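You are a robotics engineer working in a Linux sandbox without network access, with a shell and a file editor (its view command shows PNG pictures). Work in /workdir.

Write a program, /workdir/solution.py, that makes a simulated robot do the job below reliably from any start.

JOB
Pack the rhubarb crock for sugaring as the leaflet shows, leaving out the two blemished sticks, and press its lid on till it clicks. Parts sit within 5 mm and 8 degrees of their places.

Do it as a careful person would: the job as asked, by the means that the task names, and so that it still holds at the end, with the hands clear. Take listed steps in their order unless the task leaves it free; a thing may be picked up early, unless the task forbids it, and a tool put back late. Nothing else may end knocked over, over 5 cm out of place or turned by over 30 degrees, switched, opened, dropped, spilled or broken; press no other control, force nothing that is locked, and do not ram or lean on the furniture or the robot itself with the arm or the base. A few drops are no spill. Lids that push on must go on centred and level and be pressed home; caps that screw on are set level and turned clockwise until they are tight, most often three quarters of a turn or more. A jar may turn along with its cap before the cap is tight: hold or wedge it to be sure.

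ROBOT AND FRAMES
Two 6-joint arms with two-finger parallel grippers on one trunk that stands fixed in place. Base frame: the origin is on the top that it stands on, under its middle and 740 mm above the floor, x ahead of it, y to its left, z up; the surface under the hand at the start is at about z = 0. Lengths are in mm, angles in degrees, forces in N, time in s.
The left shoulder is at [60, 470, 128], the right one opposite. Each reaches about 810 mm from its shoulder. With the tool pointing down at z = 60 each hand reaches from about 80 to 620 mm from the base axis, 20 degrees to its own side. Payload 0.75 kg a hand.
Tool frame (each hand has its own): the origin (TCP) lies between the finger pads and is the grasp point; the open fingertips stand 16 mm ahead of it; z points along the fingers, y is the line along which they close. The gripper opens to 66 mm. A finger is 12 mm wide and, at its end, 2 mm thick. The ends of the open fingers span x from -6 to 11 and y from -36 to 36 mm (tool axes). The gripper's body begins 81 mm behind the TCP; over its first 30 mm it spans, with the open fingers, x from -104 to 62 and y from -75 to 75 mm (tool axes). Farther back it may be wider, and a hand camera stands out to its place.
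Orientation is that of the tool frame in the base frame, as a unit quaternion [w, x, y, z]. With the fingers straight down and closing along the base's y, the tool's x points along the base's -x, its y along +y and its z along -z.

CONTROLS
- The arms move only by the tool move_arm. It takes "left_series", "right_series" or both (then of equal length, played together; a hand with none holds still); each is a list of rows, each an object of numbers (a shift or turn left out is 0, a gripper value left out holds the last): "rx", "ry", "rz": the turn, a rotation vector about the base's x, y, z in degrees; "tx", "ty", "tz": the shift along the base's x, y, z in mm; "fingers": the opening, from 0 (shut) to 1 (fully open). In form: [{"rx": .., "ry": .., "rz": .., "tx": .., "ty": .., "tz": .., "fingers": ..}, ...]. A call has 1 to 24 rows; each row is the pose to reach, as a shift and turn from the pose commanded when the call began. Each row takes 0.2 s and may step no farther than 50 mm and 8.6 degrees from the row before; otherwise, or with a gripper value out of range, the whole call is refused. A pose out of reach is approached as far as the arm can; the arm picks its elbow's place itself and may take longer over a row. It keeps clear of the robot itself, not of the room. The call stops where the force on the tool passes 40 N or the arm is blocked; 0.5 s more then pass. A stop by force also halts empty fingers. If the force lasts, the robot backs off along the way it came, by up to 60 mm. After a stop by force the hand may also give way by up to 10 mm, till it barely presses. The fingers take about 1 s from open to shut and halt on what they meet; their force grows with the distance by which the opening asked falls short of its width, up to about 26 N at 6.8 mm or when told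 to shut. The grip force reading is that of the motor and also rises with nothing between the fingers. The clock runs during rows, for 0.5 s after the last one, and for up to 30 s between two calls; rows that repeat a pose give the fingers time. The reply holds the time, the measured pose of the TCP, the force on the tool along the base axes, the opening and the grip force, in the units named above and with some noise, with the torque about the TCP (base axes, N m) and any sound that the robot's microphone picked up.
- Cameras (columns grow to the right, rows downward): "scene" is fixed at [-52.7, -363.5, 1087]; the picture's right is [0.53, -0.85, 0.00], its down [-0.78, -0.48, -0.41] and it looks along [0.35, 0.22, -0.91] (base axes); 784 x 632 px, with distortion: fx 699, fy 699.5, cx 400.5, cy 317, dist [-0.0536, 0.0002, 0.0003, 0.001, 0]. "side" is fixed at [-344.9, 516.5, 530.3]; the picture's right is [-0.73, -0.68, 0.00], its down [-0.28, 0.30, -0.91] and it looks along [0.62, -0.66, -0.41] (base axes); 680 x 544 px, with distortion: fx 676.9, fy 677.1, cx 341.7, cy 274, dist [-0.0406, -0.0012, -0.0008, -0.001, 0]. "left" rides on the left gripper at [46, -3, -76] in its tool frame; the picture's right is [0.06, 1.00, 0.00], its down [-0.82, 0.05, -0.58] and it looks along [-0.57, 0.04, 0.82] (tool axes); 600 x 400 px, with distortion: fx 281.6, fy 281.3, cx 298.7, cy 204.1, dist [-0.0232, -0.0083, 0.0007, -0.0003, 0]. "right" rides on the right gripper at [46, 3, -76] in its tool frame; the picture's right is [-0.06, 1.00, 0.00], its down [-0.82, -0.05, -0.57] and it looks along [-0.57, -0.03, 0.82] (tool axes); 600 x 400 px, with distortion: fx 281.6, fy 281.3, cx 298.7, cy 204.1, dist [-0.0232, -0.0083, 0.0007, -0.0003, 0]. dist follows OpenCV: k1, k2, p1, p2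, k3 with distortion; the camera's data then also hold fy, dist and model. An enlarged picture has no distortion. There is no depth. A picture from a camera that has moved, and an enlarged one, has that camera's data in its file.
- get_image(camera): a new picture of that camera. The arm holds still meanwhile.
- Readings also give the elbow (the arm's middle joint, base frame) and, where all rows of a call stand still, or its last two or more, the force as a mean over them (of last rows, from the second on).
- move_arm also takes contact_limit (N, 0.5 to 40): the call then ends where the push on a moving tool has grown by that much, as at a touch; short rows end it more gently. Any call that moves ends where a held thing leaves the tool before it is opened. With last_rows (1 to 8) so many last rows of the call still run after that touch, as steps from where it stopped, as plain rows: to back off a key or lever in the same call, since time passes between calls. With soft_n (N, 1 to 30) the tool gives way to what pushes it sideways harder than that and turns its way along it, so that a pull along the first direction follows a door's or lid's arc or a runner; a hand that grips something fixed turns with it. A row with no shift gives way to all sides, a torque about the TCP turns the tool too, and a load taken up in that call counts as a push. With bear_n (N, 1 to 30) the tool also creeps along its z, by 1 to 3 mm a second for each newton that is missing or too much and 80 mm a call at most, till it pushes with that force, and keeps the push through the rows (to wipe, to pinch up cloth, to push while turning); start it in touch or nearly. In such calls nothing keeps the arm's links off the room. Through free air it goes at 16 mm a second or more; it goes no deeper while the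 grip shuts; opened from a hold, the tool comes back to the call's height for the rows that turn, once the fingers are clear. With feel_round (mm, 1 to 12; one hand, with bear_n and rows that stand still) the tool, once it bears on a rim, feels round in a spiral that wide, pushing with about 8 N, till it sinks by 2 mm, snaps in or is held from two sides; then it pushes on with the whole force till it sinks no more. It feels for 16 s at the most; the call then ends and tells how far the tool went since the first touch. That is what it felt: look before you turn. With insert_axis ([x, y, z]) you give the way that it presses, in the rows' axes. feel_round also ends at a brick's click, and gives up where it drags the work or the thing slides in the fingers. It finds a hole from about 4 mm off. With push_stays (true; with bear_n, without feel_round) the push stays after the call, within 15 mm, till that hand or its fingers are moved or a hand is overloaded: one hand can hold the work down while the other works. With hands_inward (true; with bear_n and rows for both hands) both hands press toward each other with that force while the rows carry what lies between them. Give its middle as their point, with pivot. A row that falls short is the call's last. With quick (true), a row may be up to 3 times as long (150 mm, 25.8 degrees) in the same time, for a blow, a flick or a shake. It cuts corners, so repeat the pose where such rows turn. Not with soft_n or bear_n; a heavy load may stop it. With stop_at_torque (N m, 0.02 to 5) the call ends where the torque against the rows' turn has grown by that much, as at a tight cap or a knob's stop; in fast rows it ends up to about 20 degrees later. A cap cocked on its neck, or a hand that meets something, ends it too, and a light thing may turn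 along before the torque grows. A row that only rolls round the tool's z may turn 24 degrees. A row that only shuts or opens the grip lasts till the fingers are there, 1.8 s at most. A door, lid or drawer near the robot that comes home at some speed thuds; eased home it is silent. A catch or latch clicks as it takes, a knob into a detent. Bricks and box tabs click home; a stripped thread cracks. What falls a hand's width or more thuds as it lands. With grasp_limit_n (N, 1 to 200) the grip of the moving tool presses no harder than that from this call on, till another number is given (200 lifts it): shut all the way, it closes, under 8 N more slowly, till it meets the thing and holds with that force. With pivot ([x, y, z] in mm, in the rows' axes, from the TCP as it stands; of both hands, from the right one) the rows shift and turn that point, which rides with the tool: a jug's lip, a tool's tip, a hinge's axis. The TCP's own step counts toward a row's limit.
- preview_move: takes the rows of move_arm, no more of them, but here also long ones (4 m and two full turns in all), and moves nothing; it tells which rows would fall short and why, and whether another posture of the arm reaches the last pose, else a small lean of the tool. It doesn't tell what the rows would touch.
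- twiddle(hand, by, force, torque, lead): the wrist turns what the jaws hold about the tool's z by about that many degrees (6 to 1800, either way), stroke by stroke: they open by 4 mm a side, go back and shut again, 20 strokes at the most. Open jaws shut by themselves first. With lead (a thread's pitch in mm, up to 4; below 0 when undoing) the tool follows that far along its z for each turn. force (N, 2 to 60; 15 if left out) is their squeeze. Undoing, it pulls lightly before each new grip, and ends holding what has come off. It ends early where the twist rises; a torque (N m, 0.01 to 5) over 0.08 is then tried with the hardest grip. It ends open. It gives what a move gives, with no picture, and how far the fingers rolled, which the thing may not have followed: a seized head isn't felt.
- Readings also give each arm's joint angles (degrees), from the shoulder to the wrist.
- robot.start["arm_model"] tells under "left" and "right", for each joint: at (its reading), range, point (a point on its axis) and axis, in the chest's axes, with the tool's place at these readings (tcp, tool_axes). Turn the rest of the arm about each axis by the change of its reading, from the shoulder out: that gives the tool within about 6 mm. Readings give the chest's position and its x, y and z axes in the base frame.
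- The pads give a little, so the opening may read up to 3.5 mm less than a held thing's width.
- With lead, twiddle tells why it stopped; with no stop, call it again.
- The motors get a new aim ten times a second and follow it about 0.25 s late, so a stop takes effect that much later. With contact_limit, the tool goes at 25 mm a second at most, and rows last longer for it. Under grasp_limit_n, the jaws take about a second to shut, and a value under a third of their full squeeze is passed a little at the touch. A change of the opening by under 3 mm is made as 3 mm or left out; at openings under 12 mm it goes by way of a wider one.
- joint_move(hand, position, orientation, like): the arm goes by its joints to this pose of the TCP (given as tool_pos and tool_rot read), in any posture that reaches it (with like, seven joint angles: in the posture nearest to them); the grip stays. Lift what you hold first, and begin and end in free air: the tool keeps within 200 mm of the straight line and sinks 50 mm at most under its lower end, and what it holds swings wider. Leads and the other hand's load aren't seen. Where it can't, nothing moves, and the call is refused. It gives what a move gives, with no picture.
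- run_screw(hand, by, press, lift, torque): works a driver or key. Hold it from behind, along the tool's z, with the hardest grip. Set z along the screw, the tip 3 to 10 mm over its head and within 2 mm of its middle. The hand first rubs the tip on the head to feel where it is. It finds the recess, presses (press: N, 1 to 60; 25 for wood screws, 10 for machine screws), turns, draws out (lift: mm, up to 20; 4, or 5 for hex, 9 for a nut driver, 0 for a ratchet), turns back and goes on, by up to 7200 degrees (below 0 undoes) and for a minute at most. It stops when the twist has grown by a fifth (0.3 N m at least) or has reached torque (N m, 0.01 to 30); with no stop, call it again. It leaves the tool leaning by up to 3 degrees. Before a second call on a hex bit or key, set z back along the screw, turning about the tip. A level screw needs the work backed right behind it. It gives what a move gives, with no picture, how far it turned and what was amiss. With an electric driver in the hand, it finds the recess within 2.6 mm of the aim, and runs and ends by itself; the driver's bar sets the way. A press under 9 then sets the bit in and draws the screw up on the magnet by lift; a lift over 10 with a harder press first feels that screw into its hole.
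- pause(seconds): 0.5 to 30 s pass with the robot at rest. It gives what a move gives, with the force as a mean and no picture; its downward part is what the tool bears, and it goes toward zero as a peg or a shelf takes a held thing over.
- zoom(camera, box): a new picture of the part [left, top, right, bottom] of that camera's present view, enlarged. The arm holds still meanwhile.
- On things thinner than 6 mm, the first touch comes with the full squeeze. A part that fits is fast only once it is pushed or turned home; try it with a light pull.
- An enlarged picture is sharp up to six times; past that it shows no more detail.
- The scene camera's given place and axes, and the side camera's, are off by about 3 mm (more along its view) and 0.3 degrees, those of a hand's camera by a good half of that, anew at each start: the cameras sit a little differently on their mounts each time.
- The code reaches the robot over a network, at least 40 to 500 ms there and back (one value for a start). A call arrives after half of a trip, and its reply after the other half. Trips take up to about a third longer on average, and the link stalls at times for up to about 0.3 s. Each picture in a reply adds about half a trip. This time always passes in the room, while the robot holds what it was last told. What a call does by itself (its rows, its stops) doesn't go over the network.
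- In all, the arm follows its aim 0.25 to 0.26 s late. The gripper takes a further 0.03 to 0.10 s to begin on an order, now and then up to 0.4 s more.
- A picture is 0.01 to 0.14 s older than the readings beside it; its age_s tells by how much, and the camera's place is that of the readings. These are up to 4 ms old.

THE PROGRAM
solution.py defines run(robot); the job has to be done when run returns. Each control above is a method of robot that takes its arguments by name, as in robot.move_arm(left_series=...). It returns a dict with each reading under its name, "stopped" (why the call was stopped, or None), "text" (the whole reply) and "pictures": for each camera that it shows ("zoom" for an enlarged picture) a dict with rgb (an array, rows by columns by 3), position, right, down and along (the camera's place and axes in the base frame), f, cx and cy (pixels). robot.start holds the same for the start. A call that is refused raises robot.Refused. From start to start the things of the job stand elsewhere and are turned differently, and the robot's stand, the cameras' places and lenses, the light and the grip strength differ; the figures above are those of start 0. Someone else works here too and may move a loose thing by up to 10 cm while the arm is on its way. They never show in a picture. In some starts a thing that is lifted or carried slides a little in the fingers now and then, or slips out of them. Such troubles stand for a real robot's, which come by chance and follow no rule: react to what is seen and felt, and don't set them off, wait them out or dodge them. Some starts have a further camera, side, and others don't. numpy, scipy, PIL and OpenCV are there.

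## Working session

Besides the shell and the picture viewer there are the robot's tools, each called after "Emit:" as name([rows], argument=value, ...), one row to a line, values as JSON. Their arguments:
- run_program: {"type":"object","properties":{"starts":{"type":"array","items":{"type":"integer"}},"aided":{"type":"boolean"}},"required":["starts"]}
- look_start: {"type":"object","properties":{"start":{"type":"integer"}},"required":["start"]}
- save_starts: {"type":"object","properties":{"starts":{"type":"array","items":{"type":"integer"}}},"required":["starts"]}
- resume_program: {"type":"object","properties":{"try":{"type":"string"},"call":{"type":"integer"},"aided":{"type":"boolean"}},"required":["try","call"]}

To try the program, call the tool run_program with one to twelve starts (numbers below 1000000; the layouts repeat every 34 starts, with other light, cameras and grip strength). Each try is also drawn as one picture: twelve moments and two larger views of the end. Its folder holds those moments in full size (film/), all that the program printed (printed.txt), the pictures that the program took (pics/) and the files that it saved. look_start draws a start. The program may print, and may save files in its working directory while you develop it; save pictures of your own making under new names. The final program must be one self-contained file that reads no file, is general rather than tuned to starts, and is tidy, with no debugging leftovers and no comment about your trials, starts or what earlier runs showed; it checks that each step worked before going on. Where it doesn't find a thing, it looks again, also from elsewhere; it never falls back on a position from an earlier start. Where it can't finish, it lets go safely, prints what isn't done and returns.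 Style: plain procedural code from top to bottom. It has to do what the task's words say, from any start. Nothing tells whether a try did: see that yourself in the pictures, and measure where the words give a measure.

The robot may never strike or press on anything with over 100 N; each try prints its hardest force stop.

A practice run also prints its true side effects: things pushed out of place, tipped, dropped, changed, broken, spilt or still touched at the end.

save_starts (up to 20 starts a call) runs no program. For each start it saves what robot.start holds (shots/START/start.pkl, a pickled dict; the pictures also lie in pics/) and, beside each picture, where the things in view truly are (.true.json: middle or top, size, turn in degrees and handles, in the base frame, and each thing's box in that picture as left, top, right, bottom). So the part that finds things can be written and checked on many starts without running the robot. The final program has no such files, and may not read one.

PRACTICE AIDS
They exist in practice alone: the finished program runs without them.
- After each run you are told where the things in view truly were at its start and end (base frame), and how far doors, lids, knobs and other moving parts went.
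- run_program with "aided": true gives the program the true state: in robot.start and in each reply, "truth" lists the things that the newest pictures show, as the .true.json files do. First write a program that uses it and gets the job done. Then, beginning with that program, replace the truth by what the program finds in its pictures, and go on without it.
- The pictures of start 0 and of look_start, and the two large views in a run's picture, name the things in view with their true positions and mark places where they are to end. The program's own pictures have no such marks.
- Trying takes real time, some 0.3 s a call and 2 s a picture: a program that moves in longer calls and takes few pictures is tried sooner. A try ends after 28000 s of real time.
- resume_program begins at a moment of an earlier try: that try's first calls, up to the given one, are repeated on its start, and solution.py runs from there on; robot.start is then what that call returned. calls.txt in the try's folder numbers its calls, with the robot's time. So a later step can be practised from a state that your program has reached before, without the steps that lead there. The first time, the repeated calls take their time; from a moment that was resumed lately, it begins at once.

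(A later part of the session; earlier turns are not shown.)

Emit:
run_program(starts=[3078,3080,3081,3082,3084,3085,3086,3087,3089,3091,3093,3092], aided=false)

```text
start 3078: the program ran to its end; ended at 724 s after 544 calls; force stops 0; side effects: none; picture: runs/022_start3078/film.png
truly, at the start (base frame, mm): glass crock middle [281.0, -165.0, 28.0], turned -17.0 degrees; drain grid middle [218.0, -368.0, 35.0], turned 179.0 degrees; sound rhubarb stick middle [555.0, 178.0, 9.0], turned -51.0 degrees; sound rhubarb stick middle [140.0, -113.0, 9.0], turned -118.0 degrees; sound rhubarb stick middle [264.0, 110.0, 17.0], turned -16.0 degrees; sound rhubarb stick middle [356.0, -22.0, 17.0], turned 97.0 degrees; sound rhubarb stick middle [337.0, 249.0, 17.0], turned 66.0 degrees; sound rhubarb stick middle [210.0, 218.0, 14.0], turned -4.0 degrees; sound rhubarb stick middle [292.0, 22.0, 17.0], turned 105.0 degrees; sound rhubarb stick middle [483.0, -50.0, 14.0], turned -57.0 degrees; crock weight middle [436.0, -279.0, 11.0], turned -55.0 degrees; crock lid middle [378.0, -486.0, 29.0], turned -96.0 degrees; blemished rhubarb stick middle [311.0, 168.0, 17.0], turned 2.0 degrees; rhubarb board middle [378.0, 119.0, 4.0], turned -86.0 degrees; blemished rhubarb stick middle [444.0, 69.0, 17.0], turned 3.0 degrees; rhubarb crock leaflet middle [631.0, -147.0, 133.0], turned -90.0 degrees
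truly, at the end (base frame, mm): glass crock middle [281.0, -165.0, 28.0], turned -17.0 degrees; drain grid middle [281.0, -165.0, 40.0], turned 163.0 degrees; sound rhubarb stick middle [265.0, -160.0, 38.0], turned -109.0 degrees; sound rhubarb stick middle [269.0, -203.0, 20.0], turned 162.0 degrees; sound rhubarb stick middle [319.0, -176.0, 38.0], turned 72.0 degrees; sound rhubarb stick middle [294.0, -126.0, 20.0], turned -17.0 degrees; sound rhubarb stick middle [297.0, -172.0, 38.0], turned 74.0 degrees; sound rhubarb stick middle [242.0, -151.0, 38.0], turned 73.0 degrees; sound rhubarb stick middle [275.0, -181.0, 20.0], turned -16.0 degrees; sound rhubarb stick middle [286.0, -148.0, 20.0], turned 162.0 degrees; crock weight middle [281.0, -165.0, 58.0], turned -17.0 degrees; crock lid middle [281.0, -165.0, 77.0], turned -107.0 degrees; glass jar lid middle [311.0, 430.0, 8.0], turned -90.0 degrees; glass jar lid middle [235.0, 430.0, 8.0], turned -90.0 degrees; glass jar lid middle [387.0, 430.0, 8.0], turned -90.0 degrees; filled jam jar middle [250.0, 760.0, 37.0], turned -82.0 degrees
The crock is packed and its lid has clicked.

start 3080: the program ran to its end; ended at 714 s after 540 calls; force stops 0; side effects: none; picture: runs/022_start3080/film.png
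truly, at the start (base frame, mm): glass crock middle [340.0, -136.0, 28.0], turned -85.0 degrees; drain grid middle [184.0, -271.0, 35.0], turned 86.0 degrees; sound rhubarb stick middle [137.0, -19.0, 9.0], turned -93.0 degrees; sound rhubarb stick middle [182.0, -133.0, 9.0], turned 153.0 degrees; sound rhubarb stick middle [278.0, 4.0, 17.0], turned 63.0 degrees; sound rhubarb stick middle [88.0, 169.0, 9.0], turned 56.0 degrees; sound rhubarb stick middle [329.0, 258.0, 15.0], turned 157.0 degrees; sound rhubarb stick middle [482.0, 134.0, 16.0], turned -57.0 degrees; sound rhubarb stick middle [459.0, 255.0, 16.0], turned -123.0 degrees; sound rhubarb stick middle [443.0, -78.0, 14.0], turned 104.0 degrees; crock weight middle [396.0, -274.0, 11.0], turned -15.0 degrees; crock lid middle [260.0, -514.0, 29.0], turned -157.0 degrees; rhubarb board middle [350.0, 100.0, 4.0], turned -90.0 degrees; blemished rhubarb stick middle [287.0, 154.0, 17.0], turned -2.0 degrees; blemished rhubarb stick middle [413.0, 46.0, 17.0], turned -1.0 degrees; rhubarb crock leaflet middle [605.0, -192.0, 133.0], turned -88.0 degrees
truly, at the end (base frame, mm): glass crock middle [341.0, -136.0, 28.0], turned -85.0 degrees; drain grid middle [341.0, -136.0, 40.0], turned 95.0 degrees; sound rhubarb stick middle [340.0, -119.0, 20.0], turned -176.0 degrees; sound rhubarb stick middle [343.0, -155.0, 20.0], turned 6.0 degrees; sound rhubarb stick middle [339.0, -94.0, 20.0], turned 5.0 degrees; sound rhubarb stick middle [360.0, -135.0, 38.0], turned 97.0 degrees; sound rhubarb stick middle [301.0, -143.0, 38.0], turned 95.0 degrees; sound rhubarb stick middle [383.0, -133.0, 38.0], turned -85.0 degrees; sound rhubarb stick middle [324.0, -138.0, 38.0], turned -86.0 degrees; sound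 rhubarb stick middle [345.0, -177.0, 20.0], turned 5.0 degrees; crock weight middle [341.0, -137.0, 58.0], turned 5.0 degrees; crock lid middle [341.0, -136.0, 77.0], turned -175.0 degrees; filled jam jar middle [250.0, 760.0, 37.0], turned -82.0 degrees; filled jam jar middle [265.0, 860.0, 37.0], turned -104.0 degrees; filled jam jar middle [360.0, 760.0, 37.0], turned -69.0 degrees; crank cap middle [245.0, -805.0, 9.0], turned -90.0 degrees
Trouble: the lid slipped out of the fingers.
The crock is packed and its lid has clicked.

start 3081: the program ran to its end; ended at 727 s after 511 calls; force stops 0; side effects: none; picture: runs/022_start3081/film.png
truly, at the start (base frame, mm): glass crock middle [341.0, -201.0, 28.0], turned -90.0 degrees; drain grid middle [137.0, -245.0, 35.0], turned -177.0 degrees; sound rhubarb stick middle [276.0, 272.0, 9.0], turned 175.0 degrees; sound rhubarb stick middle [308.0, -74.0, 9.0], turned 23.0 degrees; sound rhubarb stick middle [72.0, 122.0, 9.0], turned -49.0 degrees; sound rhubarb stick middle [167.0, -115.0, 9.0], turned -82.0 degrees; sound rhubarb stick middle [452.0, 271.0, 13.0], turned 25.0 degrees; sound rhubarb stick middle [502.0, 120.0, 9.0], turned -78.0 degrees; sound rhubarb stick middle [469.0, -65.0, 9.0], turned -148.0 degrees; sound rhubarb stick middle [463.0, -160.0, 9.0], turned 139.0 degrees; crock weight middle [467.0, -299.0, 11.0], turned 179.0 degrees; crock lid middle [265.0, -495.0, 29.0], turned -176.0 degrees; blemished rhubarb stick middle [413.0, 46.0, 17.0], turned -1.0 degrees; rhubarb board middle [350.0, 100.0, 4.0], turned -90.0 degrees; blemished rhubarb stick middle [287.0, 154.0, 17.0], turned -2.0 degrees; screw band middle [320.0, 350.0, 10.0], turned -90.0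 degrees
truly, at the end (base frame, mm): glass crock middle [343.0, -201.0, 28.0], turned -90.0 degrees; drain grid middle [344.0, -201.0, 40.0], turned 180.0 degrees; sound rhubarb stick middle [359.0, -203.0, 38.0], turned 84.0 degrees; sound rhubarb stick middle [343.0, -159.0, 20.0], turned 0.0 degrees; sound rhubarb stick middle [385.0, -201.0, 38.0], turned -90.0 degrees; sound rhubarb stick middle [341.0, -184.0, 20.0], turned 177.0 degrees; sound rhubarb stick middle [327.0, -200.0, 38.0], turned -91.0 degrees; sound rhubarb stick middle [301.0, -202.0, 38.0], turned 90.0 degrees; sound rhubarb stick middle [342.0, -220.0, 20.0], turned 178.0 degrees; sound rhubarb stick middle [342.0, -243.0, 20.0], turned 0.0 degrees; crock weight middle [344.0, -201.0, 57.0], turned 180.0 degrees; crock lid middle [343.0, -201.0, 77.0], turned -90.0 degrees; glass jar lid middle [311.0, 430.0, 8.0], turned -90.0 degrees; glass jar lid middle [235.0, 430.0, 8.0], turned -90.0 degrees; glass jar lid middle [387.0, 430.0, 8.0], turned -90.0 degrees; screw band middle [320.0, 350.0, 10.0], turned -90.0 degrees
The crock is packed and its lid has clicked.

start 3082: the program ran to its end; ended at 838 s after 546 calls; force stops 0; side effects: none; picture: runs/022_start3082/film.png
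truly, at the start (base frame, mm): glass crock middle [328.0, -246.0, 28.0], turned -95.0 degrees; drain grid middle [232.0, -438.0, 35.0], turned 11.0 degrees; sound rhubarb stick middle [280.0, 135.0, 17.0], turned 56.0 degrees; sound rhubarb stick middle [226.0, -88.0, 17.0], turned -80.0 degrees; sound rhubarb stick middle [187.0, -172.0, 9.0], turned 163.0 degrees; sound rhubarb stick middle [155.0, -270.0, 9.0], turned -133.0 degrees; sound rhubarb stick middle [498.0, 153.0, 9.0], turned -77.0 degrees; sound rhubarb stick middle [361.0, 94.0, 17.0], turned 109.0 degrees; sound rhubarb stick middle [369.0, 5.0, 17.0], turned -1.0 degrees; sound rhubarb stick middle [411.0, -140.0, 17.0], turned 160.0 degrees; crock weight middle [387.0, -417.0, 11.0], turned -21.0 degrees; crock lid middle [426.0, -617.0, 29.0], turned 75.0 degrees; blemished rhubarb stick middle [244.0, 61.0, 17.0], turned -3.0 degrees; rhubarb board middle [306.0, 6.0, 4.0], turned -91.0 degrees; blemished rhubarb stick middle [368.0, -49.0, 17.0], turned -2.0 degrees; screw band middle [320.0, 250.0, 10.0], turned -90.0 degrees
truly, at the end (base frame, mm): glass crock middle [328.0, -246.0, 28.0], turned -95.0 degrees; drain grid middle [327.0, -246.0, 40.0], turned 85.0 degrees; sound rhubarb stick middle [343.0, -247.0, 38.0], turned 87.0 degrees; sound rhubarb stick middle [328.0, -227.0, 20.0], turned 175.0 degrees; sound rhubarb stick middle [332.0, -204.0, 20.0], turned 175.0 degrees; sound rhubarb stick middle [325.0, -263.0, 20.0], turned 174.0 degrees; sound rhubarb stick middle [309.0, -243.0, 38.0], turned -96.0 degrees; sound rhubarb stick middle [286.0, -243.0, 38.0], turned 85.0 degrees; sound rhubarb stick middle [369.0, -248.0, 38.0], turned 85.0 degrees; sound rhubarb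 stick middle [322.0, -287.0, 20.0], turned 175.0 degrees; crock weight middle [328.0, -245.0, 58.0], turned -5.0 degrees; crock lid middle [328.0, -246.0, 77.0], turned 175.0 degrees; filled jam jar middle [250.0, 660.0, 37.0], turned -82.0 degrees; filled jam jar middle [360.0, 660.0, 37.0], turned -69.0 degrees; glass jar lid middle [311.0, 330.0, 8.0], turned -90.0 degrees; glass jar lid middle [235.0, 330.0, 8.0], turned -90.0 degrees
Trouble: a stick slid in the fingers.
The crock is packed and its lid has clicked.

start 3084: the program ran to its end; ended at 866 s after 625 calls; force stops 0; side effects: none; picture: runs/022_start3084/film.png
truly, at the start (base frame, mm): glass crock middle [277.0, -70.0, 28.0], turned 105.0 degrees; drain grid middle [141.0, -300.0, 35.0], turned -168.0 degrees; sound rhubarb stick middle [204.0, 346.0, 14.0], turned 119.0 degrees; sound rhubarb stick middle [287.0, 200.0, 17.0], turned 4.0 degrees; sound rhubarb stick middle [94.0, 28.0, 9.0], turned -104.0 degrees; sound rhubarb stick middle [543.0, 290.0, 9.0], turned 73.0 degrees; sound rhubarb stick middle [432.0, 335.0, 17.0], turned -134.0 degrees; sound rhubarb stick middle [281.0, 91.0, 17.0], turned -177.0 degrees; sound rhubarb stick middle [315.0, 32.0, 9.0], turned 180.0 degrees; sound rhubarb stick middle [475.0, -21.0, 9.0], turned 114.0 degrees; crock weight middle [440.0, -165.0, 11.0], turned 36.0 degrees; crock lid middle [419.0, -381.0, 29.0], turned 61.0 degrees; blemished rhubarb stick middle [287.0, 254.0, 17.0], turned -2.0 degrees; rhubarb board middle [350.0, 200.0, 4.0], turned -90.0 degrees; blemished rhubarb stick middle [413.0, 146.0, 17.0], turned -1.0 degrees; rhubarb crock leaflet middle [634.0, -15.0, 133.0], turned -90.0 degrees
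truly, at the end (base frame, mm): glass crock middle [277.0, -70.0, 28.0], turned 105.0 degrees; drain grid middle [278.0, -69.0, 40.0], turned -165.0 degrees; sound rhubarb stick middle [237.0, -81.0, 38.0], turned 105.0 degrees; sound rhubarb stick middle [317.0, -59.0, 38.0], turned -74.0 degrees; sound rhubarb stick middle [273.0, -53.0, 20.0], turned 15.0 degrees; sound rhubarb stick middle [260.0, -76.0, 38.0], turned 107.0 degrees; sound rhubarb stick middle [294.0, -67.0, 38.0], turned 107.0 degrees; sound rhubarb stick middle [266.0, -31.0, 20.0], turned 15.0 degrees; sound rhubarb stick middle [287.0, -111.0, 20.0], turned 15.0 degrees; sound rhubarb stick middle [282.0, -88.0, 20.0], turned -165.0 degrees; crock weight middle [278.0, -69.0, 58.0], turned 15.0 degrees; crock lid middle [277.0, -70.0, 77.0], turned 105.0 degrees; glass jar lid middle [311.0, 530.0, 8.0], turned -90.0 degrees; glass jar lid middle [235.0, 530.0, 8.0], turned -90.0 degrees; glass jar lid middle [387.0, 530.0, 8.0], turned -90.0 degrees; screw band middle [320.0, 450.0, 10.0], turned -90.0 degrees
The crock is packed and its lid has clicked.

start 3085: the program ran to its end; ended at 884 s after 560 calls; force stops 0; side effects: none; picture: runs/022_start3085/film.png
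truly, at the start (base frame, mm): glass crock middle [316.0, -156.0, 28.0], turned -109.0 degrees; drain grid middle [397.0, -471.0, 35.0], turned -154.0 degrees; sound rhubarb stick middle [316.0, 289.0, 9.0], turned -178.0 degrees; sound rhubarb stick middle [179.0, -130.0, 9.0], turned 135.0 degrees; sound rhubarb stick middle [150.0, 154.0, 9.0], turned 77.0 degrees; sound rhubarb stick middle [139.0, 1.0, 9.0], turned -60.0 degrees; sound rhubarb stick middle [555.0, 222.0, 9.0], turned 48.0 degrees; sound rhubarb stick middle [413.0, 154.0, 17.0], turned 3.0 degrees; sound rhubarb stick middle [329.0, 104.0, 17.0], turned -174.0 degrees; sound rhubarb stick middle [459.0, -120.0, 9.0], turned -134.0 degrees; crock weight middle [458.0, -294.0, 11.0], turned -101.0 degrees; crock lid middle [149.0, -305.0, 29.0], turned 162.0 degrees; blemished rhubarb stick middle [413.0, 46.0, 17.0], turned -1.0 degrees; rhubarb board middle [350.0, 100.0, 4.0], turned -90.0 degrees; blemished rhubarb stick middle [287.0, 154.0, 17.0], turned -2.0 degrees; rhubarb crock leaflet middle [626.0, -125.0, 133.0], turned -90.0 degrees
truly, at the end (base frame, mm): glass crock middle [316.0, -156.0, 28.0], turned -109.0 degrees; drain grid middle [316.0, -155.0, 40.0], turned -109.0 degrees; sound rhubarb stick middle [332.0, -160.0, 38.0], turned 72.0 degrees; sound rhubarb stick middle [300.0, -194.0, 20.0], turned -19.0 degrees; sound rhubarb stick middle [277.0, -142.0, 38.0], turned 71.0 degrees; sound rhubarb stick middle [309.0, -172.0, 20.0], turned 159.0 degrees; sound rhubarb stick middle [298.0, -149.0, 38.0], turned -111.0 degrees; sound rhubarb stick middle [354.0, -167.0, 38.0], turned -109.0 degrees; sound rhubarb stick middle [320.0, -137.0, 20.0], turned -17.0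 degrees; sound rhubarb stick middle [331.0, -117.0, 20.0], turned 161.0 degrees; crock weight middle [316.0, -156.0, 58.0], turned -109.0 degrees; crock lid middle [316.0, -156.0, 77.0], turned 161.0 degrees; glass jar lid middle [311.0, 430.0, 8.0], turned -90.0 degrees; glass jar lid middle [235.0, 430.0, 8.0], turned -90.0 degrees; glass jar lid middle [387.0, 430.0, 8.0], turned -90.0 degrees; screw band middle [320.0, 350.0, 10.0], turned -90.0 degrees
The crock is packed and its lid has clicked.

start 3086: the program ran to its end; ended at 618 s after 501 calls; force stops 0; side effects: none; picture: runs/022_start3086/film.png
truly, at the start (base frame, mm): glass crock middle [194.0, -203.0, 28.0], turned 66.0 degrees; drain grid middle [216.0, -376.0, 35.0], turned -26.0 degrees; sound rhubarb stick middle [109.0, 160.0, 9.0], turned -116.0 degrees; sound rhubarb stick middle [242.0, 20.0, 17.0], turned -117.0 degrees; sound rhubarb stick middle [74.0, -90.0, 9.0], turned 68.0 degrees; sound rhubarb stick middle [241.0, -75.0, 17.0], turned 9.0 degrees; sound rhubarb stick middle [449.0, 116.0, 9.0], turned -91.0 degrees; sound rhubarb stick middle [374.0, -173.0, 9.0], turned -131.0 degrees; sound rhubarb stick middle [373.0, 135.0, 17.0], turned 68.0 degrees; sound rhubarb stick middle [356.0, -52.0, 17.0], turned -2.0 degrees; crock weight middle [244.0, -533.0, 11.0], turned -83.0 degrees; crock lid middle [384.0, -371.0, 29.0], turned 161.0 degrees; blemished rhubarb stick middle [355.0, 2.0, 17.0], turned 0.0 degrees; rhubarb board middle [291.0, 55.0, 4.0], turned -89.0 degrees; blemished rhubarb stick middle [227.0, 107.0, 17.0], turned -1.0 degrees; screw band middle [353.0, 300.0, 10.0], turned -90.0 degrees
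truly, at the end (base frame, mm): glass crock middle [195.0, -201.0, 28.0], turned 66.0 degrees; drain grid middle [195.0, -200.0, 40.0], turned -24.0 degrees; sound rhubarb stick middle [158.0, -184.0, 38.0], turned -115.0 degrees; sound rhubarb stick middle [234.0, -216.0, 38.0], turned -114.0 degrees; sound rhubarb stick middle [213.0, -163.0, 20.0], turned -24.0 degrees; sound rhubarb stick middle [176.0, -238.0, 20.0], turned -24.0 degrees; sound rhubarb stick middle [179.0, -193.0, 38.0], turned -114.0 degrees; sound rhubarb stick middle [188.0, -218.0, 20.0], turned 155.0 degrees; sound rhubarb stick middle [212.0, -209.0, 38.0], turned 66.0 degrees; sound rhubarb stick middle [203.0, -184.0, 20.0], turned -23.0 degrees; crock weight middle [195.0, -201.0, 58.0], turned -25.0 degrees; crock lid middle [195.0, -201.0, 77.0], turned 156.0 degrees; filled jam jar middle [200.0, 710.0, 37.0], turned -82.0 degrees; glass jar lid middle [261.0, 380.0, 8.0], turned -90.0 degrees; glass jar lid middle [337.0, 380.0, 8.0], turned -90.0 degrees; jar closing leaflet middle [583.0, 565.0, 133.0], turned -90.0 degrees
The crock is packed and its lid has clicked.

start 3087: the program ran to its end; ended at 631 s after 526 calls; force stops 0; side effects: none; picture: runs/022_start3087/film.png
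truly, at the start (base frame, mm): glass crock middle [199.0, -238.0, 28.0], turned 95.0 degrees; drain grid middle [296.0, -404.0, 35.0], turned 11.0 degrees; sound rhubarb stick middle [287.0, 108.0, 17.0], turned 3.0 degrees; sound rhubarb stick middle [287.0, 0.0, 17.0], turned 4.0 degrees; sound rhubarb stick middle [307.0, -108.0, 17.0], turned -127.0 degrees; sound rhubarb stick middle [202.0, -123.0, 15.0], turned 168.0 degrees; sound rhubarb stick middle [446.0, 89.0, 17.0], turned 126.0 degrees; sound rhubarb stick middle [309.0, 176.0, 9.0], turned -167.0 degrees; sound rhubarb stick middle [572.0, 49.0, 9.0], turned -1.0 degrees; sound rhubarb stick middle [446.0, -282.0, 9.0], turned -148.0 degrees; crock weight middle [465.0, -429.0, 11.0], turned -6.0 degrees; crock lid middle [390.0, -585.0, 29.0], turned 120.0 degrees; glass jar lid middle [387.0, 330.0, 8.0], turned -90.0 degrees; glass jar lid middle [463.0, 330.0, 8.0], turned -90.0 degrees; glass jar lid middle [311.0, 330.0, 8.0], turned -90.0 degrees; filled jam jar middle [360.0, 660.0, 37.0], turned -69.0 degrees
truly, at the end (base frame, mm): glass crock middle [199.0, -237.0, 28.0], turned 95.0 degrees; drain grid middle [198.0, -238.0, 40.0], turned 5.0 degrees; sound rhubarb stick middle [240.0, -232.0, 38.0], turned -84.0 degrees; sound rhubarb stick middle [200.0, -256.0, 20.0], turned 6.0 degrees; sound rhubarb stick middle [197.0, -197.0, 20.0], turned -175.0 degrees; sound rhubarb stick middle [203.0, -279.0, 20.0], turned -175.0 degrees; sound rhubarb stick middle [157.0, -243.0, 38.0], turned 95.0 degrees; sound rhubarb stick middle [216.0, -237.0, 38.0], turned 97.0 degrees; sound rhubarb stick middle [181.0, -238.0, 38.0], turned -85.0 degrees; sound rhubarb stick middle [199.0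, -219.0, 20.0], turned -175.0 degrees; crock weight middle [198.0, -237.0, 57.0], turned 5.0 degrees; crock lid middle [199.0, -237.0, 77.0], turned -175.0 degrees; filled jam jar middle [360.0, 660.0, 37.0], turned -69.0 degrees; filled jam jar middle [250.0, 660.0, 37.0], turned -82.0 degrees; filled jam jar middle [265.0, 760.0, 37.0], turned -104.0 degrees; glass jar lid middle [311.0, 330.0, 8.0], turned -90.0 degrees
The crock is packed and its lid has clicked.

start 3089: the program ran to its end; ended at 779 s after 583 calls; force stops 0; side effects: none; picture: runs/022_start3089/film.png
truly, at the start (base frame, mm): glass crock middle [318.0, -112.0, 28.0], turned -93.0 degrees; drain grid middle [165.0, -313.0, 35.0], turned 152.0 degrees; sound rhubarb stick middle [144.0, -70.0, 9.0], turned -114.0 degrees; sound rhubarb stick middle [265.0, 138.0, 17.0], turned 6.0 degrees; sound rhubarb stick middle [268.0, 84.0, 17.0], turned 0.0 degrees; sound rhubarb stick middle [310.0, 5.0, 17.0], turned -28.0 degrees; sound rhubarb stick middle [349.0, 274.0, 17.0], turned 18.0 degrees; sound rhubarb stick middle [568.0, 182.0, 9.0], turned -57.0 degrees; sound rhubarb stick middle [502.0, 19.0, 9.0], turned 93.0 degrees; sound rhubarb stick middle [438.0, -109.0, 9.0], turned -53.0 degrees; crock weight middle [373.0, -288.0, 11.0], turned -58.0 degrees; crock lid middle [390.0, -510.0, 29.0], turned -161.0 degrees; blemished rhubarb stick middle [263.0, 192.0, 17.0], turned 0.0 degrees; rhubarb board middle [329.0, 141.0, 4.0], turned -87.0 degrees; blemished rhubarb stick middle [394.0, 90.0, 17.0], turned 2.0 degrees; screw band middle [320.0, 350.0, 10.0], turned -90.0 degrees
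truly, at the end (base frame, mm): glass crock middle [317.0, -112.0, 28.0], turned -93.0 degrees; drain grid middle [318.0, -112.0, 40.0], turned 177.0 degrees; sound rhubarb stick middle [315.0, -130.0, 20.0], turned 176.0 degrees; sound rhubarb stick middle [276.0, -109.0, 38.0], turned -93.0 degrees; sound rhubarb stick middle [319.0, -93.0, 20.0], turned 176.0 degrees; sound rhubarb stick middle [316.0, -152.0, 20.0], turned -3.0 degrees; sound rhubarb stick middle [298.0, -111.0, 38.0], turned -93.0 degrees; sound rhubarb stick middle [335.0, -113.0, 38.0], turned 89.0 degrees; sound rhubarb stick middle [359.0, -111.0, 38.0], turned 87.0 degrees; sound rhubarb stick middle [320.0, -70.0, 20.0], turned 177.0 degrees; crock weight middle [318.0, -112.0, 58.0], turned -4.0 degrees; crock lid middle [317.0, -112.0, 77.0], turned -93.0 degrees; filled jam jar middle [360.0, 760.0, 37.0], turned -69.0 degrees; crank cap middle [245.0, -805.0, 9.0], turned -90.0 degrees; jam thermometer middle [265.0, -885.0, 41.0], turned -90.0 degrees; glass jar lid middle [235.0, 430.0, 8.0], turned -90.0 degrees
Trouble: the weight is not where it was.
Trouble: the weight slipped out of the fingers.
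The crock is packed and its lid has clicked.

start 3091: the program ran to its end; ended at 869 s after 552 calls; force stops 0; side effects: none; picture: runs/022_start3091/film.png
truly, at the start (base frame, mm): glass crock middle [341.0, -204.0, 28.0], turned -91.0 degrees; drain grid middle [218.0, -347.0, 35.0], turned -110.0 degrees; sound rhubarb stick middle [228.0, 209.0, 16.0], turned 114.0 degrees; sound rhubarb stick middle [202.0, -172.0, 9.0], turned 172.0 degrees; sound rhubarb stick middle [295.0, -114.0, 9.0], turned 179.0 degrees; sound rhubarb stick middle [496.0, 72.0, 9.0], turned -110.0 degrees; sound rhubarb stick middle [464.0, 246.0, 9.0], turned 178.0 degrees; sound rhubarb stick middle [187.0, -25.0, 14.0], turned 76.0 degrees; sound rhubarb stick middle [397.0, 163.0, 17.0], turned -135.0 degrees; sound rhubarb stick middle [476.0, -219.0, 9.0], turned -122.0 degrees; crock weight middle [416.0, -339.0, 11.0], turned -86.0 degrees; crock lid middle [334.0, -515.0, 29.0], turned 31.0 degrees; blemished rhubarb stick middle [389.0, 4.0, 17.0], turned 0.0 degrees; rhubarb board middle [326.0, 57.0, 4.0], turned -90.0 degrees; blemished rhubarb stick middle [262.0, 111.0, 17.0], turned -2.0 degrees; screw band middle [320.0, 300.0, 10.0], turned -90.0 degrees
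truly, at the end (base frame, mm): glass crock middle [341.0, -203.0, 28.0], turned -91.0 degrees; drain grid middle [341.0, -203.0, 40.0], turned -91.0 degrees; sound rhubarb stick middle [358.0, -204.0, 38.0], turned 90.0 degrees; sound rhubarb stick middle [342.0, -162.0, 20.0], turned 179.0 degrees; sound rhubarb stick middle [341.0, -186.0, 20.0], turned 178.0 degrees; sound rhubarb stick middle [381.0, -203.0, 38.0], turned -91.0 degrees; sound rhubarb stick middle [323.0, -204.0, 38.0], turned 91.0 degrees; sound rhubarb stick middle [342.0, -223.0, 20.0], turned -1.0 degrees; sound rhubarb stick middle [299.0, -205.0, 38.0], turned 89.0 degrees; sound rhubarb stick middle [342.0, -245.0, 20.0], turned 179.0 degrees; crock weight middle [341.0, -203.0, 58.0], turned -91.0 degrees; crock lid middle [341.0, -203.0, 77.0], turned 89.0 degrees; filled jam jar middle [250.0, 710.0, 37.0], turned -82.0 degrees; filled jam jar middle [360.0, 710.0, 37.0], turned -69.0 degrees; glass jar lid middle [311.0, 380.0, 8.0], turned -90.0 degrees; glass jar lid middle [235.0, 380.0, 8.0], turned -90.0 degrees
The crock is packed and its lid has clicked.

start 3093: the program ran to its end; ended at 721 s after 522 calls; force stops 0; side effects: none; picture: runs/022_start3093/film.png
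truly, at the start (base frame, mm): glass crock middle [345.0, -195.0, 28.0], turned -90.0 degrees; drain grid middle [291.0, -361.0, 35.0], turned 85.0 degrees; sound rhubarb stick middle [175.0, 178.0, 15.0], turned -34.0 degrees; sound rhubarb stick middle [266.0, 58.0, 17.0], turned 8.0 degrees; sound rhubarb stick middle [270.0, 4.0, 17.0], turned 2.0 degrees; sound rhubarb stick middle [499.0, -11.0, 9.0], turned -99.0 degrees; sound rhubarb stick middle [402.0, 117.0, 17.0], turned -20.0 degrees; sound rhubarb stick middle [492.0, -158.0, 9.0], turned 87.0 degrees; sound rhubarb stick middle [192.0, -68.0, 14.0], turned -36.0 degrees; sound rhubarb stick middle [196.0, -177.0, 9.0], turned 125.0 degrees; crock weight middle [465.0, -285.0, 11.0], turned -90.0 degrees; crock lid middle [432.0, -574.0, 29.0], turned 59.0 degrees; blemished rhubarb stick middle [261.0, 112.0, 17.0], turned 2.0 degrees; rhubarb board middle [329.0, 63.0, 4.0], turned -85.0 degrees; blemished rhubarb stick middle [396.0, 14.0, 17.0], turned 4.0 degrees; rhubarb crock leaflet middle [634.0, -165.0, 133.0], turned -90.0 degrees
truly, at the end (base frame, mm): glass crock middle [345.0, -195.0, 28.0], turned -90.0 degrees; drain grid middle [346.0, -194.0, 40.0], turned 91.0 degrees; sound rhubarb stick middle [331.0, -196.0, 38.0], turned -94.0 degrees; sound rhubarb stick middle [386.0, -192.0, 38.0], turned 90.0 degrees; sound rhubarb stick middle [345.0, -175.0, 20.0], turned 1.0 degrees; sound rhubarb stick middle [303.0, -196.0, 38.0], turned -90.0 degrees; sound rhubarb stick middle [364.0, -194.0, 38.0], turned -90.0 degrees; sound rhubarb stick middle [344.0, -236.0, 20.0], turned 0.0 degrees; sound rhubarb stick middle [345.0, -211.0, 20.0], turned -1.0 degrees; sound rhubarb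 stick middle [345.0, -154.0, 20.0], turned 1.0 degrees; crock weight middle [346.0, -194.0, 58.0], turned -90.0 degrees; crock lid middle [345.0, -195.0, 77.0], turned 90.0 degrees; filled jam jar middle [250.0, 710.0, 37.0], turned -82.0 degrees; filled jam jar middle [265.0, 810.0, 37.0], turned -104.0 degrees; filled jam jar middle [360.0, 710.0, 37.0], turned -69.0 degrees; crank cap middle [245.0, -855.0, 9.0], turned -90.0 degrees
Trouble: the lid is not where it was.
The crock is packed and its lid has clicked.

start 3092: the program ran to its end; ended at 840 s after 609 calls; force stops 0; side effects: none; picture: runs/022_start3092/film.png
truly, at the start (base frame, mm): glass crock middle [385.0, -179.0, 28.0], turned -97.0 degrees; drain grid middle [238.0, -356.0, 35.0], turned -76.0 degrees; sound rhubarb stick middle [96.0, 189.0, 9.0], turned 96.0 degrees; sound rhubarb stick middle [296.0, 90.0, 17.0], turned 0.0 degrees; sound rhubarb stick middle [182.0, -192.0, 9.0], turned -166.0 degrees; sound rhubarb stick middle [222.0, -78.0, 14.0], turned -126.0 degrees; sound rhubarb stick middle [428.0, 190.0, 17.0], turned -3.0 degrees; sound rhubarb stick middle [462.0, 146.0, 17.0], turned 0.0 degrees; sound rhubarb stick middle [436.0, 262.0, 9.0], turned 178.0 degrees; sound rhubarb stick middle [317.0, 220.0, 17.0], turned 148.0 degrees; crock weight middle [418.0, -364.0, 11.0], turned 28.0 degrees; crock lid middle [301.0, -595.0, 29.0], turned -180.0 degrees; blemished rhubarb stick middle [299.0, 144.0, 17.0], turned -6.0 degrees; screw band middle [320.0, 300.0, 10.0], turned -90.0 degrees; screw band middle [237.0, 300.0, 10.0], turned -90.0 degrees; rhubarb board middle [359.0, 86.0, 4.0], turned -94.0 degrees
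truly, at the end (base frame, mm): glass crock middle [385.0, -179.0, 28.0], turned -97.0 degrees; drain grid middle [384.0, -178.0, 40.0], turned -97.0 degrees; sound rhubarb stick middle [368.0, -177.0, 38.0], turned 85.0 degrees; sound rhubarb stick middle [383.0, -197.0, 20.0], turned 173.0 degrees; sound rhubarb stick middle [390.0, -139.0, 20.0], turned 173.0 degrees; sound rhubarb stick middle [379.0, -219.0, 20.0], turned 173.0 degrees; sound rhubarb stick middle [426.0, -181.0, 38.0], turned -97.0 degrees; sound rhubarb stick middle [388.0, -160.0, 20.0], turned 172.0 degrees; sound rhubarb stick middle [405.0, -180.0, 38.0], turned -97.0 degrees; sound rhubarb stick middle [343.0, -176.0, 38.0], turned 83.0 degrees; crock weight middle [385.0, -178.0, 58.0], turned 83.0 degrees; crock lid middle [385.0, -179.0, 77.0], turned -97.0 degrees; filled jam jar middle [250.0, 710.0, 37.0], turned -82.0 degrees; filled jam jar middle [265.0, 810.0, 37.0], turned -104.0 degrees; filled jam jar middle [360.0, 710.0, 37.0], turned -69.0 degrees; crank cap middle [245.0, -855.0, 9.0], turned -90.0 degrees
Trouble: the weight is not where it was.
The crock is packed and its lid has clicked.
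```

```bash
cd /workdir/tmp && cat > meas.py <<'E'
import numpy as np
# per start: crock, grid, 8 sticks, weight, lid as x y z turn
R={3078:"281 -165 28 -17;281 -165 40 163;265 -160 38 -109;269 -203 20 162;319 -176 38 72;294 -126 20 -17;297 -172 38 74;242 -151 38 73;275 -181 20 -16;286 -148 20 162;281 -165 58 -17;281 -165 77 -107",
3080:"341 -136 28 -85;341 -136 40 95;340 -119 20 -176;343 -155 20 6;339 -94 20 5;360 -135 38 97;301 -143 38 95;383 -133 38 -85;324 -138 38 -86;345 -177 20 5;341 -137 58 5;341 -136 77 -175",
3081:"343 -201 28 -90;344 -201 40 180;359 -203 38 84;343 -159 20 0;385 -201 38 -90;341 -184 20 177;327 -200 38 -91;301 -202 38 90;342 -220 20 178;342 -243 20 0;344 -201 57 180;343 -201 77 -90",
3082:"328 -246 28 -95;327 -246 40 85;343 -247 38 87;328 -227 20 175;332 -204 20 175;325 -263 20 174;309 -243 38 -96;286 -243 38 85;369 -248 38 85;322 -287 20 175;328 -245 58 -5;328 -246 77 175",
3084:"277 -70 28 105;278 -69 40 -165;237 -81 38 105;317 -59 38 -74;273 -53 20 15;260 -76 38 107;294 -67 38 107;266 -31 20 15;287 -111 20 15;282 -88 20 -165;278 -69 58 15;277 -70 77 105",
3085:"316 -156 28 -109;316 -155 40 -109;332 -160 38 72;300 -194 20 -19;277 -142 38 71;309 -172 20 159;298 -149 38 -111;354 -167 38 -109;320 -137 20 -17;331 -117 20 161;316 -156 58 -109;316 -156 77 161",
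3086:"195 -201 28 66;195 -200 40 -24;158 -184 38 -115;234 -216 38 -114;213 -163 20 -24;176 -238 20 -24;179 -193 38 -114;188 -218 20 155;212 -209 38 66;203 -184 20 -23;195 -201 58 -25;195 -201 77 156",
3087:"199 -237 28 95;198 -238 40 5;240 -232 38 -84;200 -256 20 6;197 -197 20 -175;203 -279 20 -175;157 -243 38 95;216 -237 38 97;181 -238 38 -85;199 -219 20 -175;198 -237 57 5;199 -237 77 -175",
3089:"317 -112 28 -93;318 -112 40 177;315 -130 20 176;276 -109 38 -93;319 -93 20 176;316 -152 20 -3;298 -111 38 -93;335 -113 38 89;359 -111 38 87;320 -70 20 177;318 -112 58 -4;317 -112 77 -93",
3091:"341 -203 28 -91;341 -203 40 -91;358 -204 38 90;342 -162 20 179;341 -186 20 178;381 -203 38 -91;323 -204 38 91;342 -223 20 -1;299 -205 38 89;342 -245 20 179;341 -203 58 -91;341 -203 77 89",
3093:"345 -195 28 -90;346 -194 40 91;331 -196 38 -94;386 -192 38 90;345 -175 20 1;303 -196 38 -90;364 -194 38 -90;344 -236 20 0;345 -211 20 -1;345 -154 20 1;346 -194 58 -90;345 -195 77 90",
3092:"385 -179 28 -97;384 -178 40 -97;368 -177 38 85;383 -197 20 173;390 -139 20 173;379 -219 20 173;426 -181 38 -97;388 -160 20 172;405 -180 38 -97;343 -176 38 83;385 -178 58 83;385 -179 77 -97"}
wrap=lambda a,p:(a+p/2)%p-p/2
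for s,t in R.items():
    P=np.array([r.split() for r in t.split(';')],float); c=P[0]; E=[]; A=[]; lanes=set()
    for i,p in enumerate(P[1:],1):
        a=wrap(p[3]-c[3],90); A.append(abs(a))
        if i in(1,10,11): E.append(np.linalg.norm(p[:3]-(*c[:2],{1:40,10:58,11:77}[i]))); continue
        k=round(wrap(p[3]-c[3]-a,180)/90)%2; th=np.radians(c[3]+90*k); d=p[:2]-c[:2]
        al,la=d@(np.cos(th),np.sin(th)),d@(-np.sin(th),np.cos(th)); y=min((-39.7,-17.2,17.2,39.7),key=lambda y:abs(y-la)); z=min((20,38),key=lambda z:abs(z-p[2]))
        E.append(np.linalg.norm([al,la-y,p[2]-z])); lanes.add((k,y,z))
    print(s,'worst %.1f mm %.0f deg'%(max(E),max(A)),'lanes',len(lanes),'crossed',len({(k,z) for k,y,z in lanes})==2==len({k for k,y,z in lanes}))
E
python3 meas.py; md5sum ../solution.py ../runs/022_start3081/solution.py
```

```text
3078 worst 2.6 mm 2 deg lanes 8 crossed True
3080 worst 3.6 mm 2 deg lanes 8 crossed True
3081 worst 2.5 mm 6 deg lanes 8 crossed True
3082 worst 2.9 mm 2 deg lanes 8 crossed True
3084 worst 2.7 mm 2 deg lanes 8 crossed True
3085 worst 3.2 mm 2 deg lanes 8 crossed True
3086 worst 3.0 mm 1 deg lanes 8 crossed True
3087 worst 3.5 mm 2 deg lanes 8 crossed True
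3089 worst 3.9 mm 2 deg lanes 8 crossed True
3091 worst 3.5 mm 2 deg lanes 8 crossed True
3093 worst 3.4 mm 4 deg lanes 8 crossed True
3092 worst 3.3 mm 2 deg lanes 8 crossed True
e5e1e92ceb37c00abd7cb3e4348aa219  ../solution.py
e5e1e92ceb37c00abd7cb3e4348aa219  ../runs/022_start3081/solution.py
```

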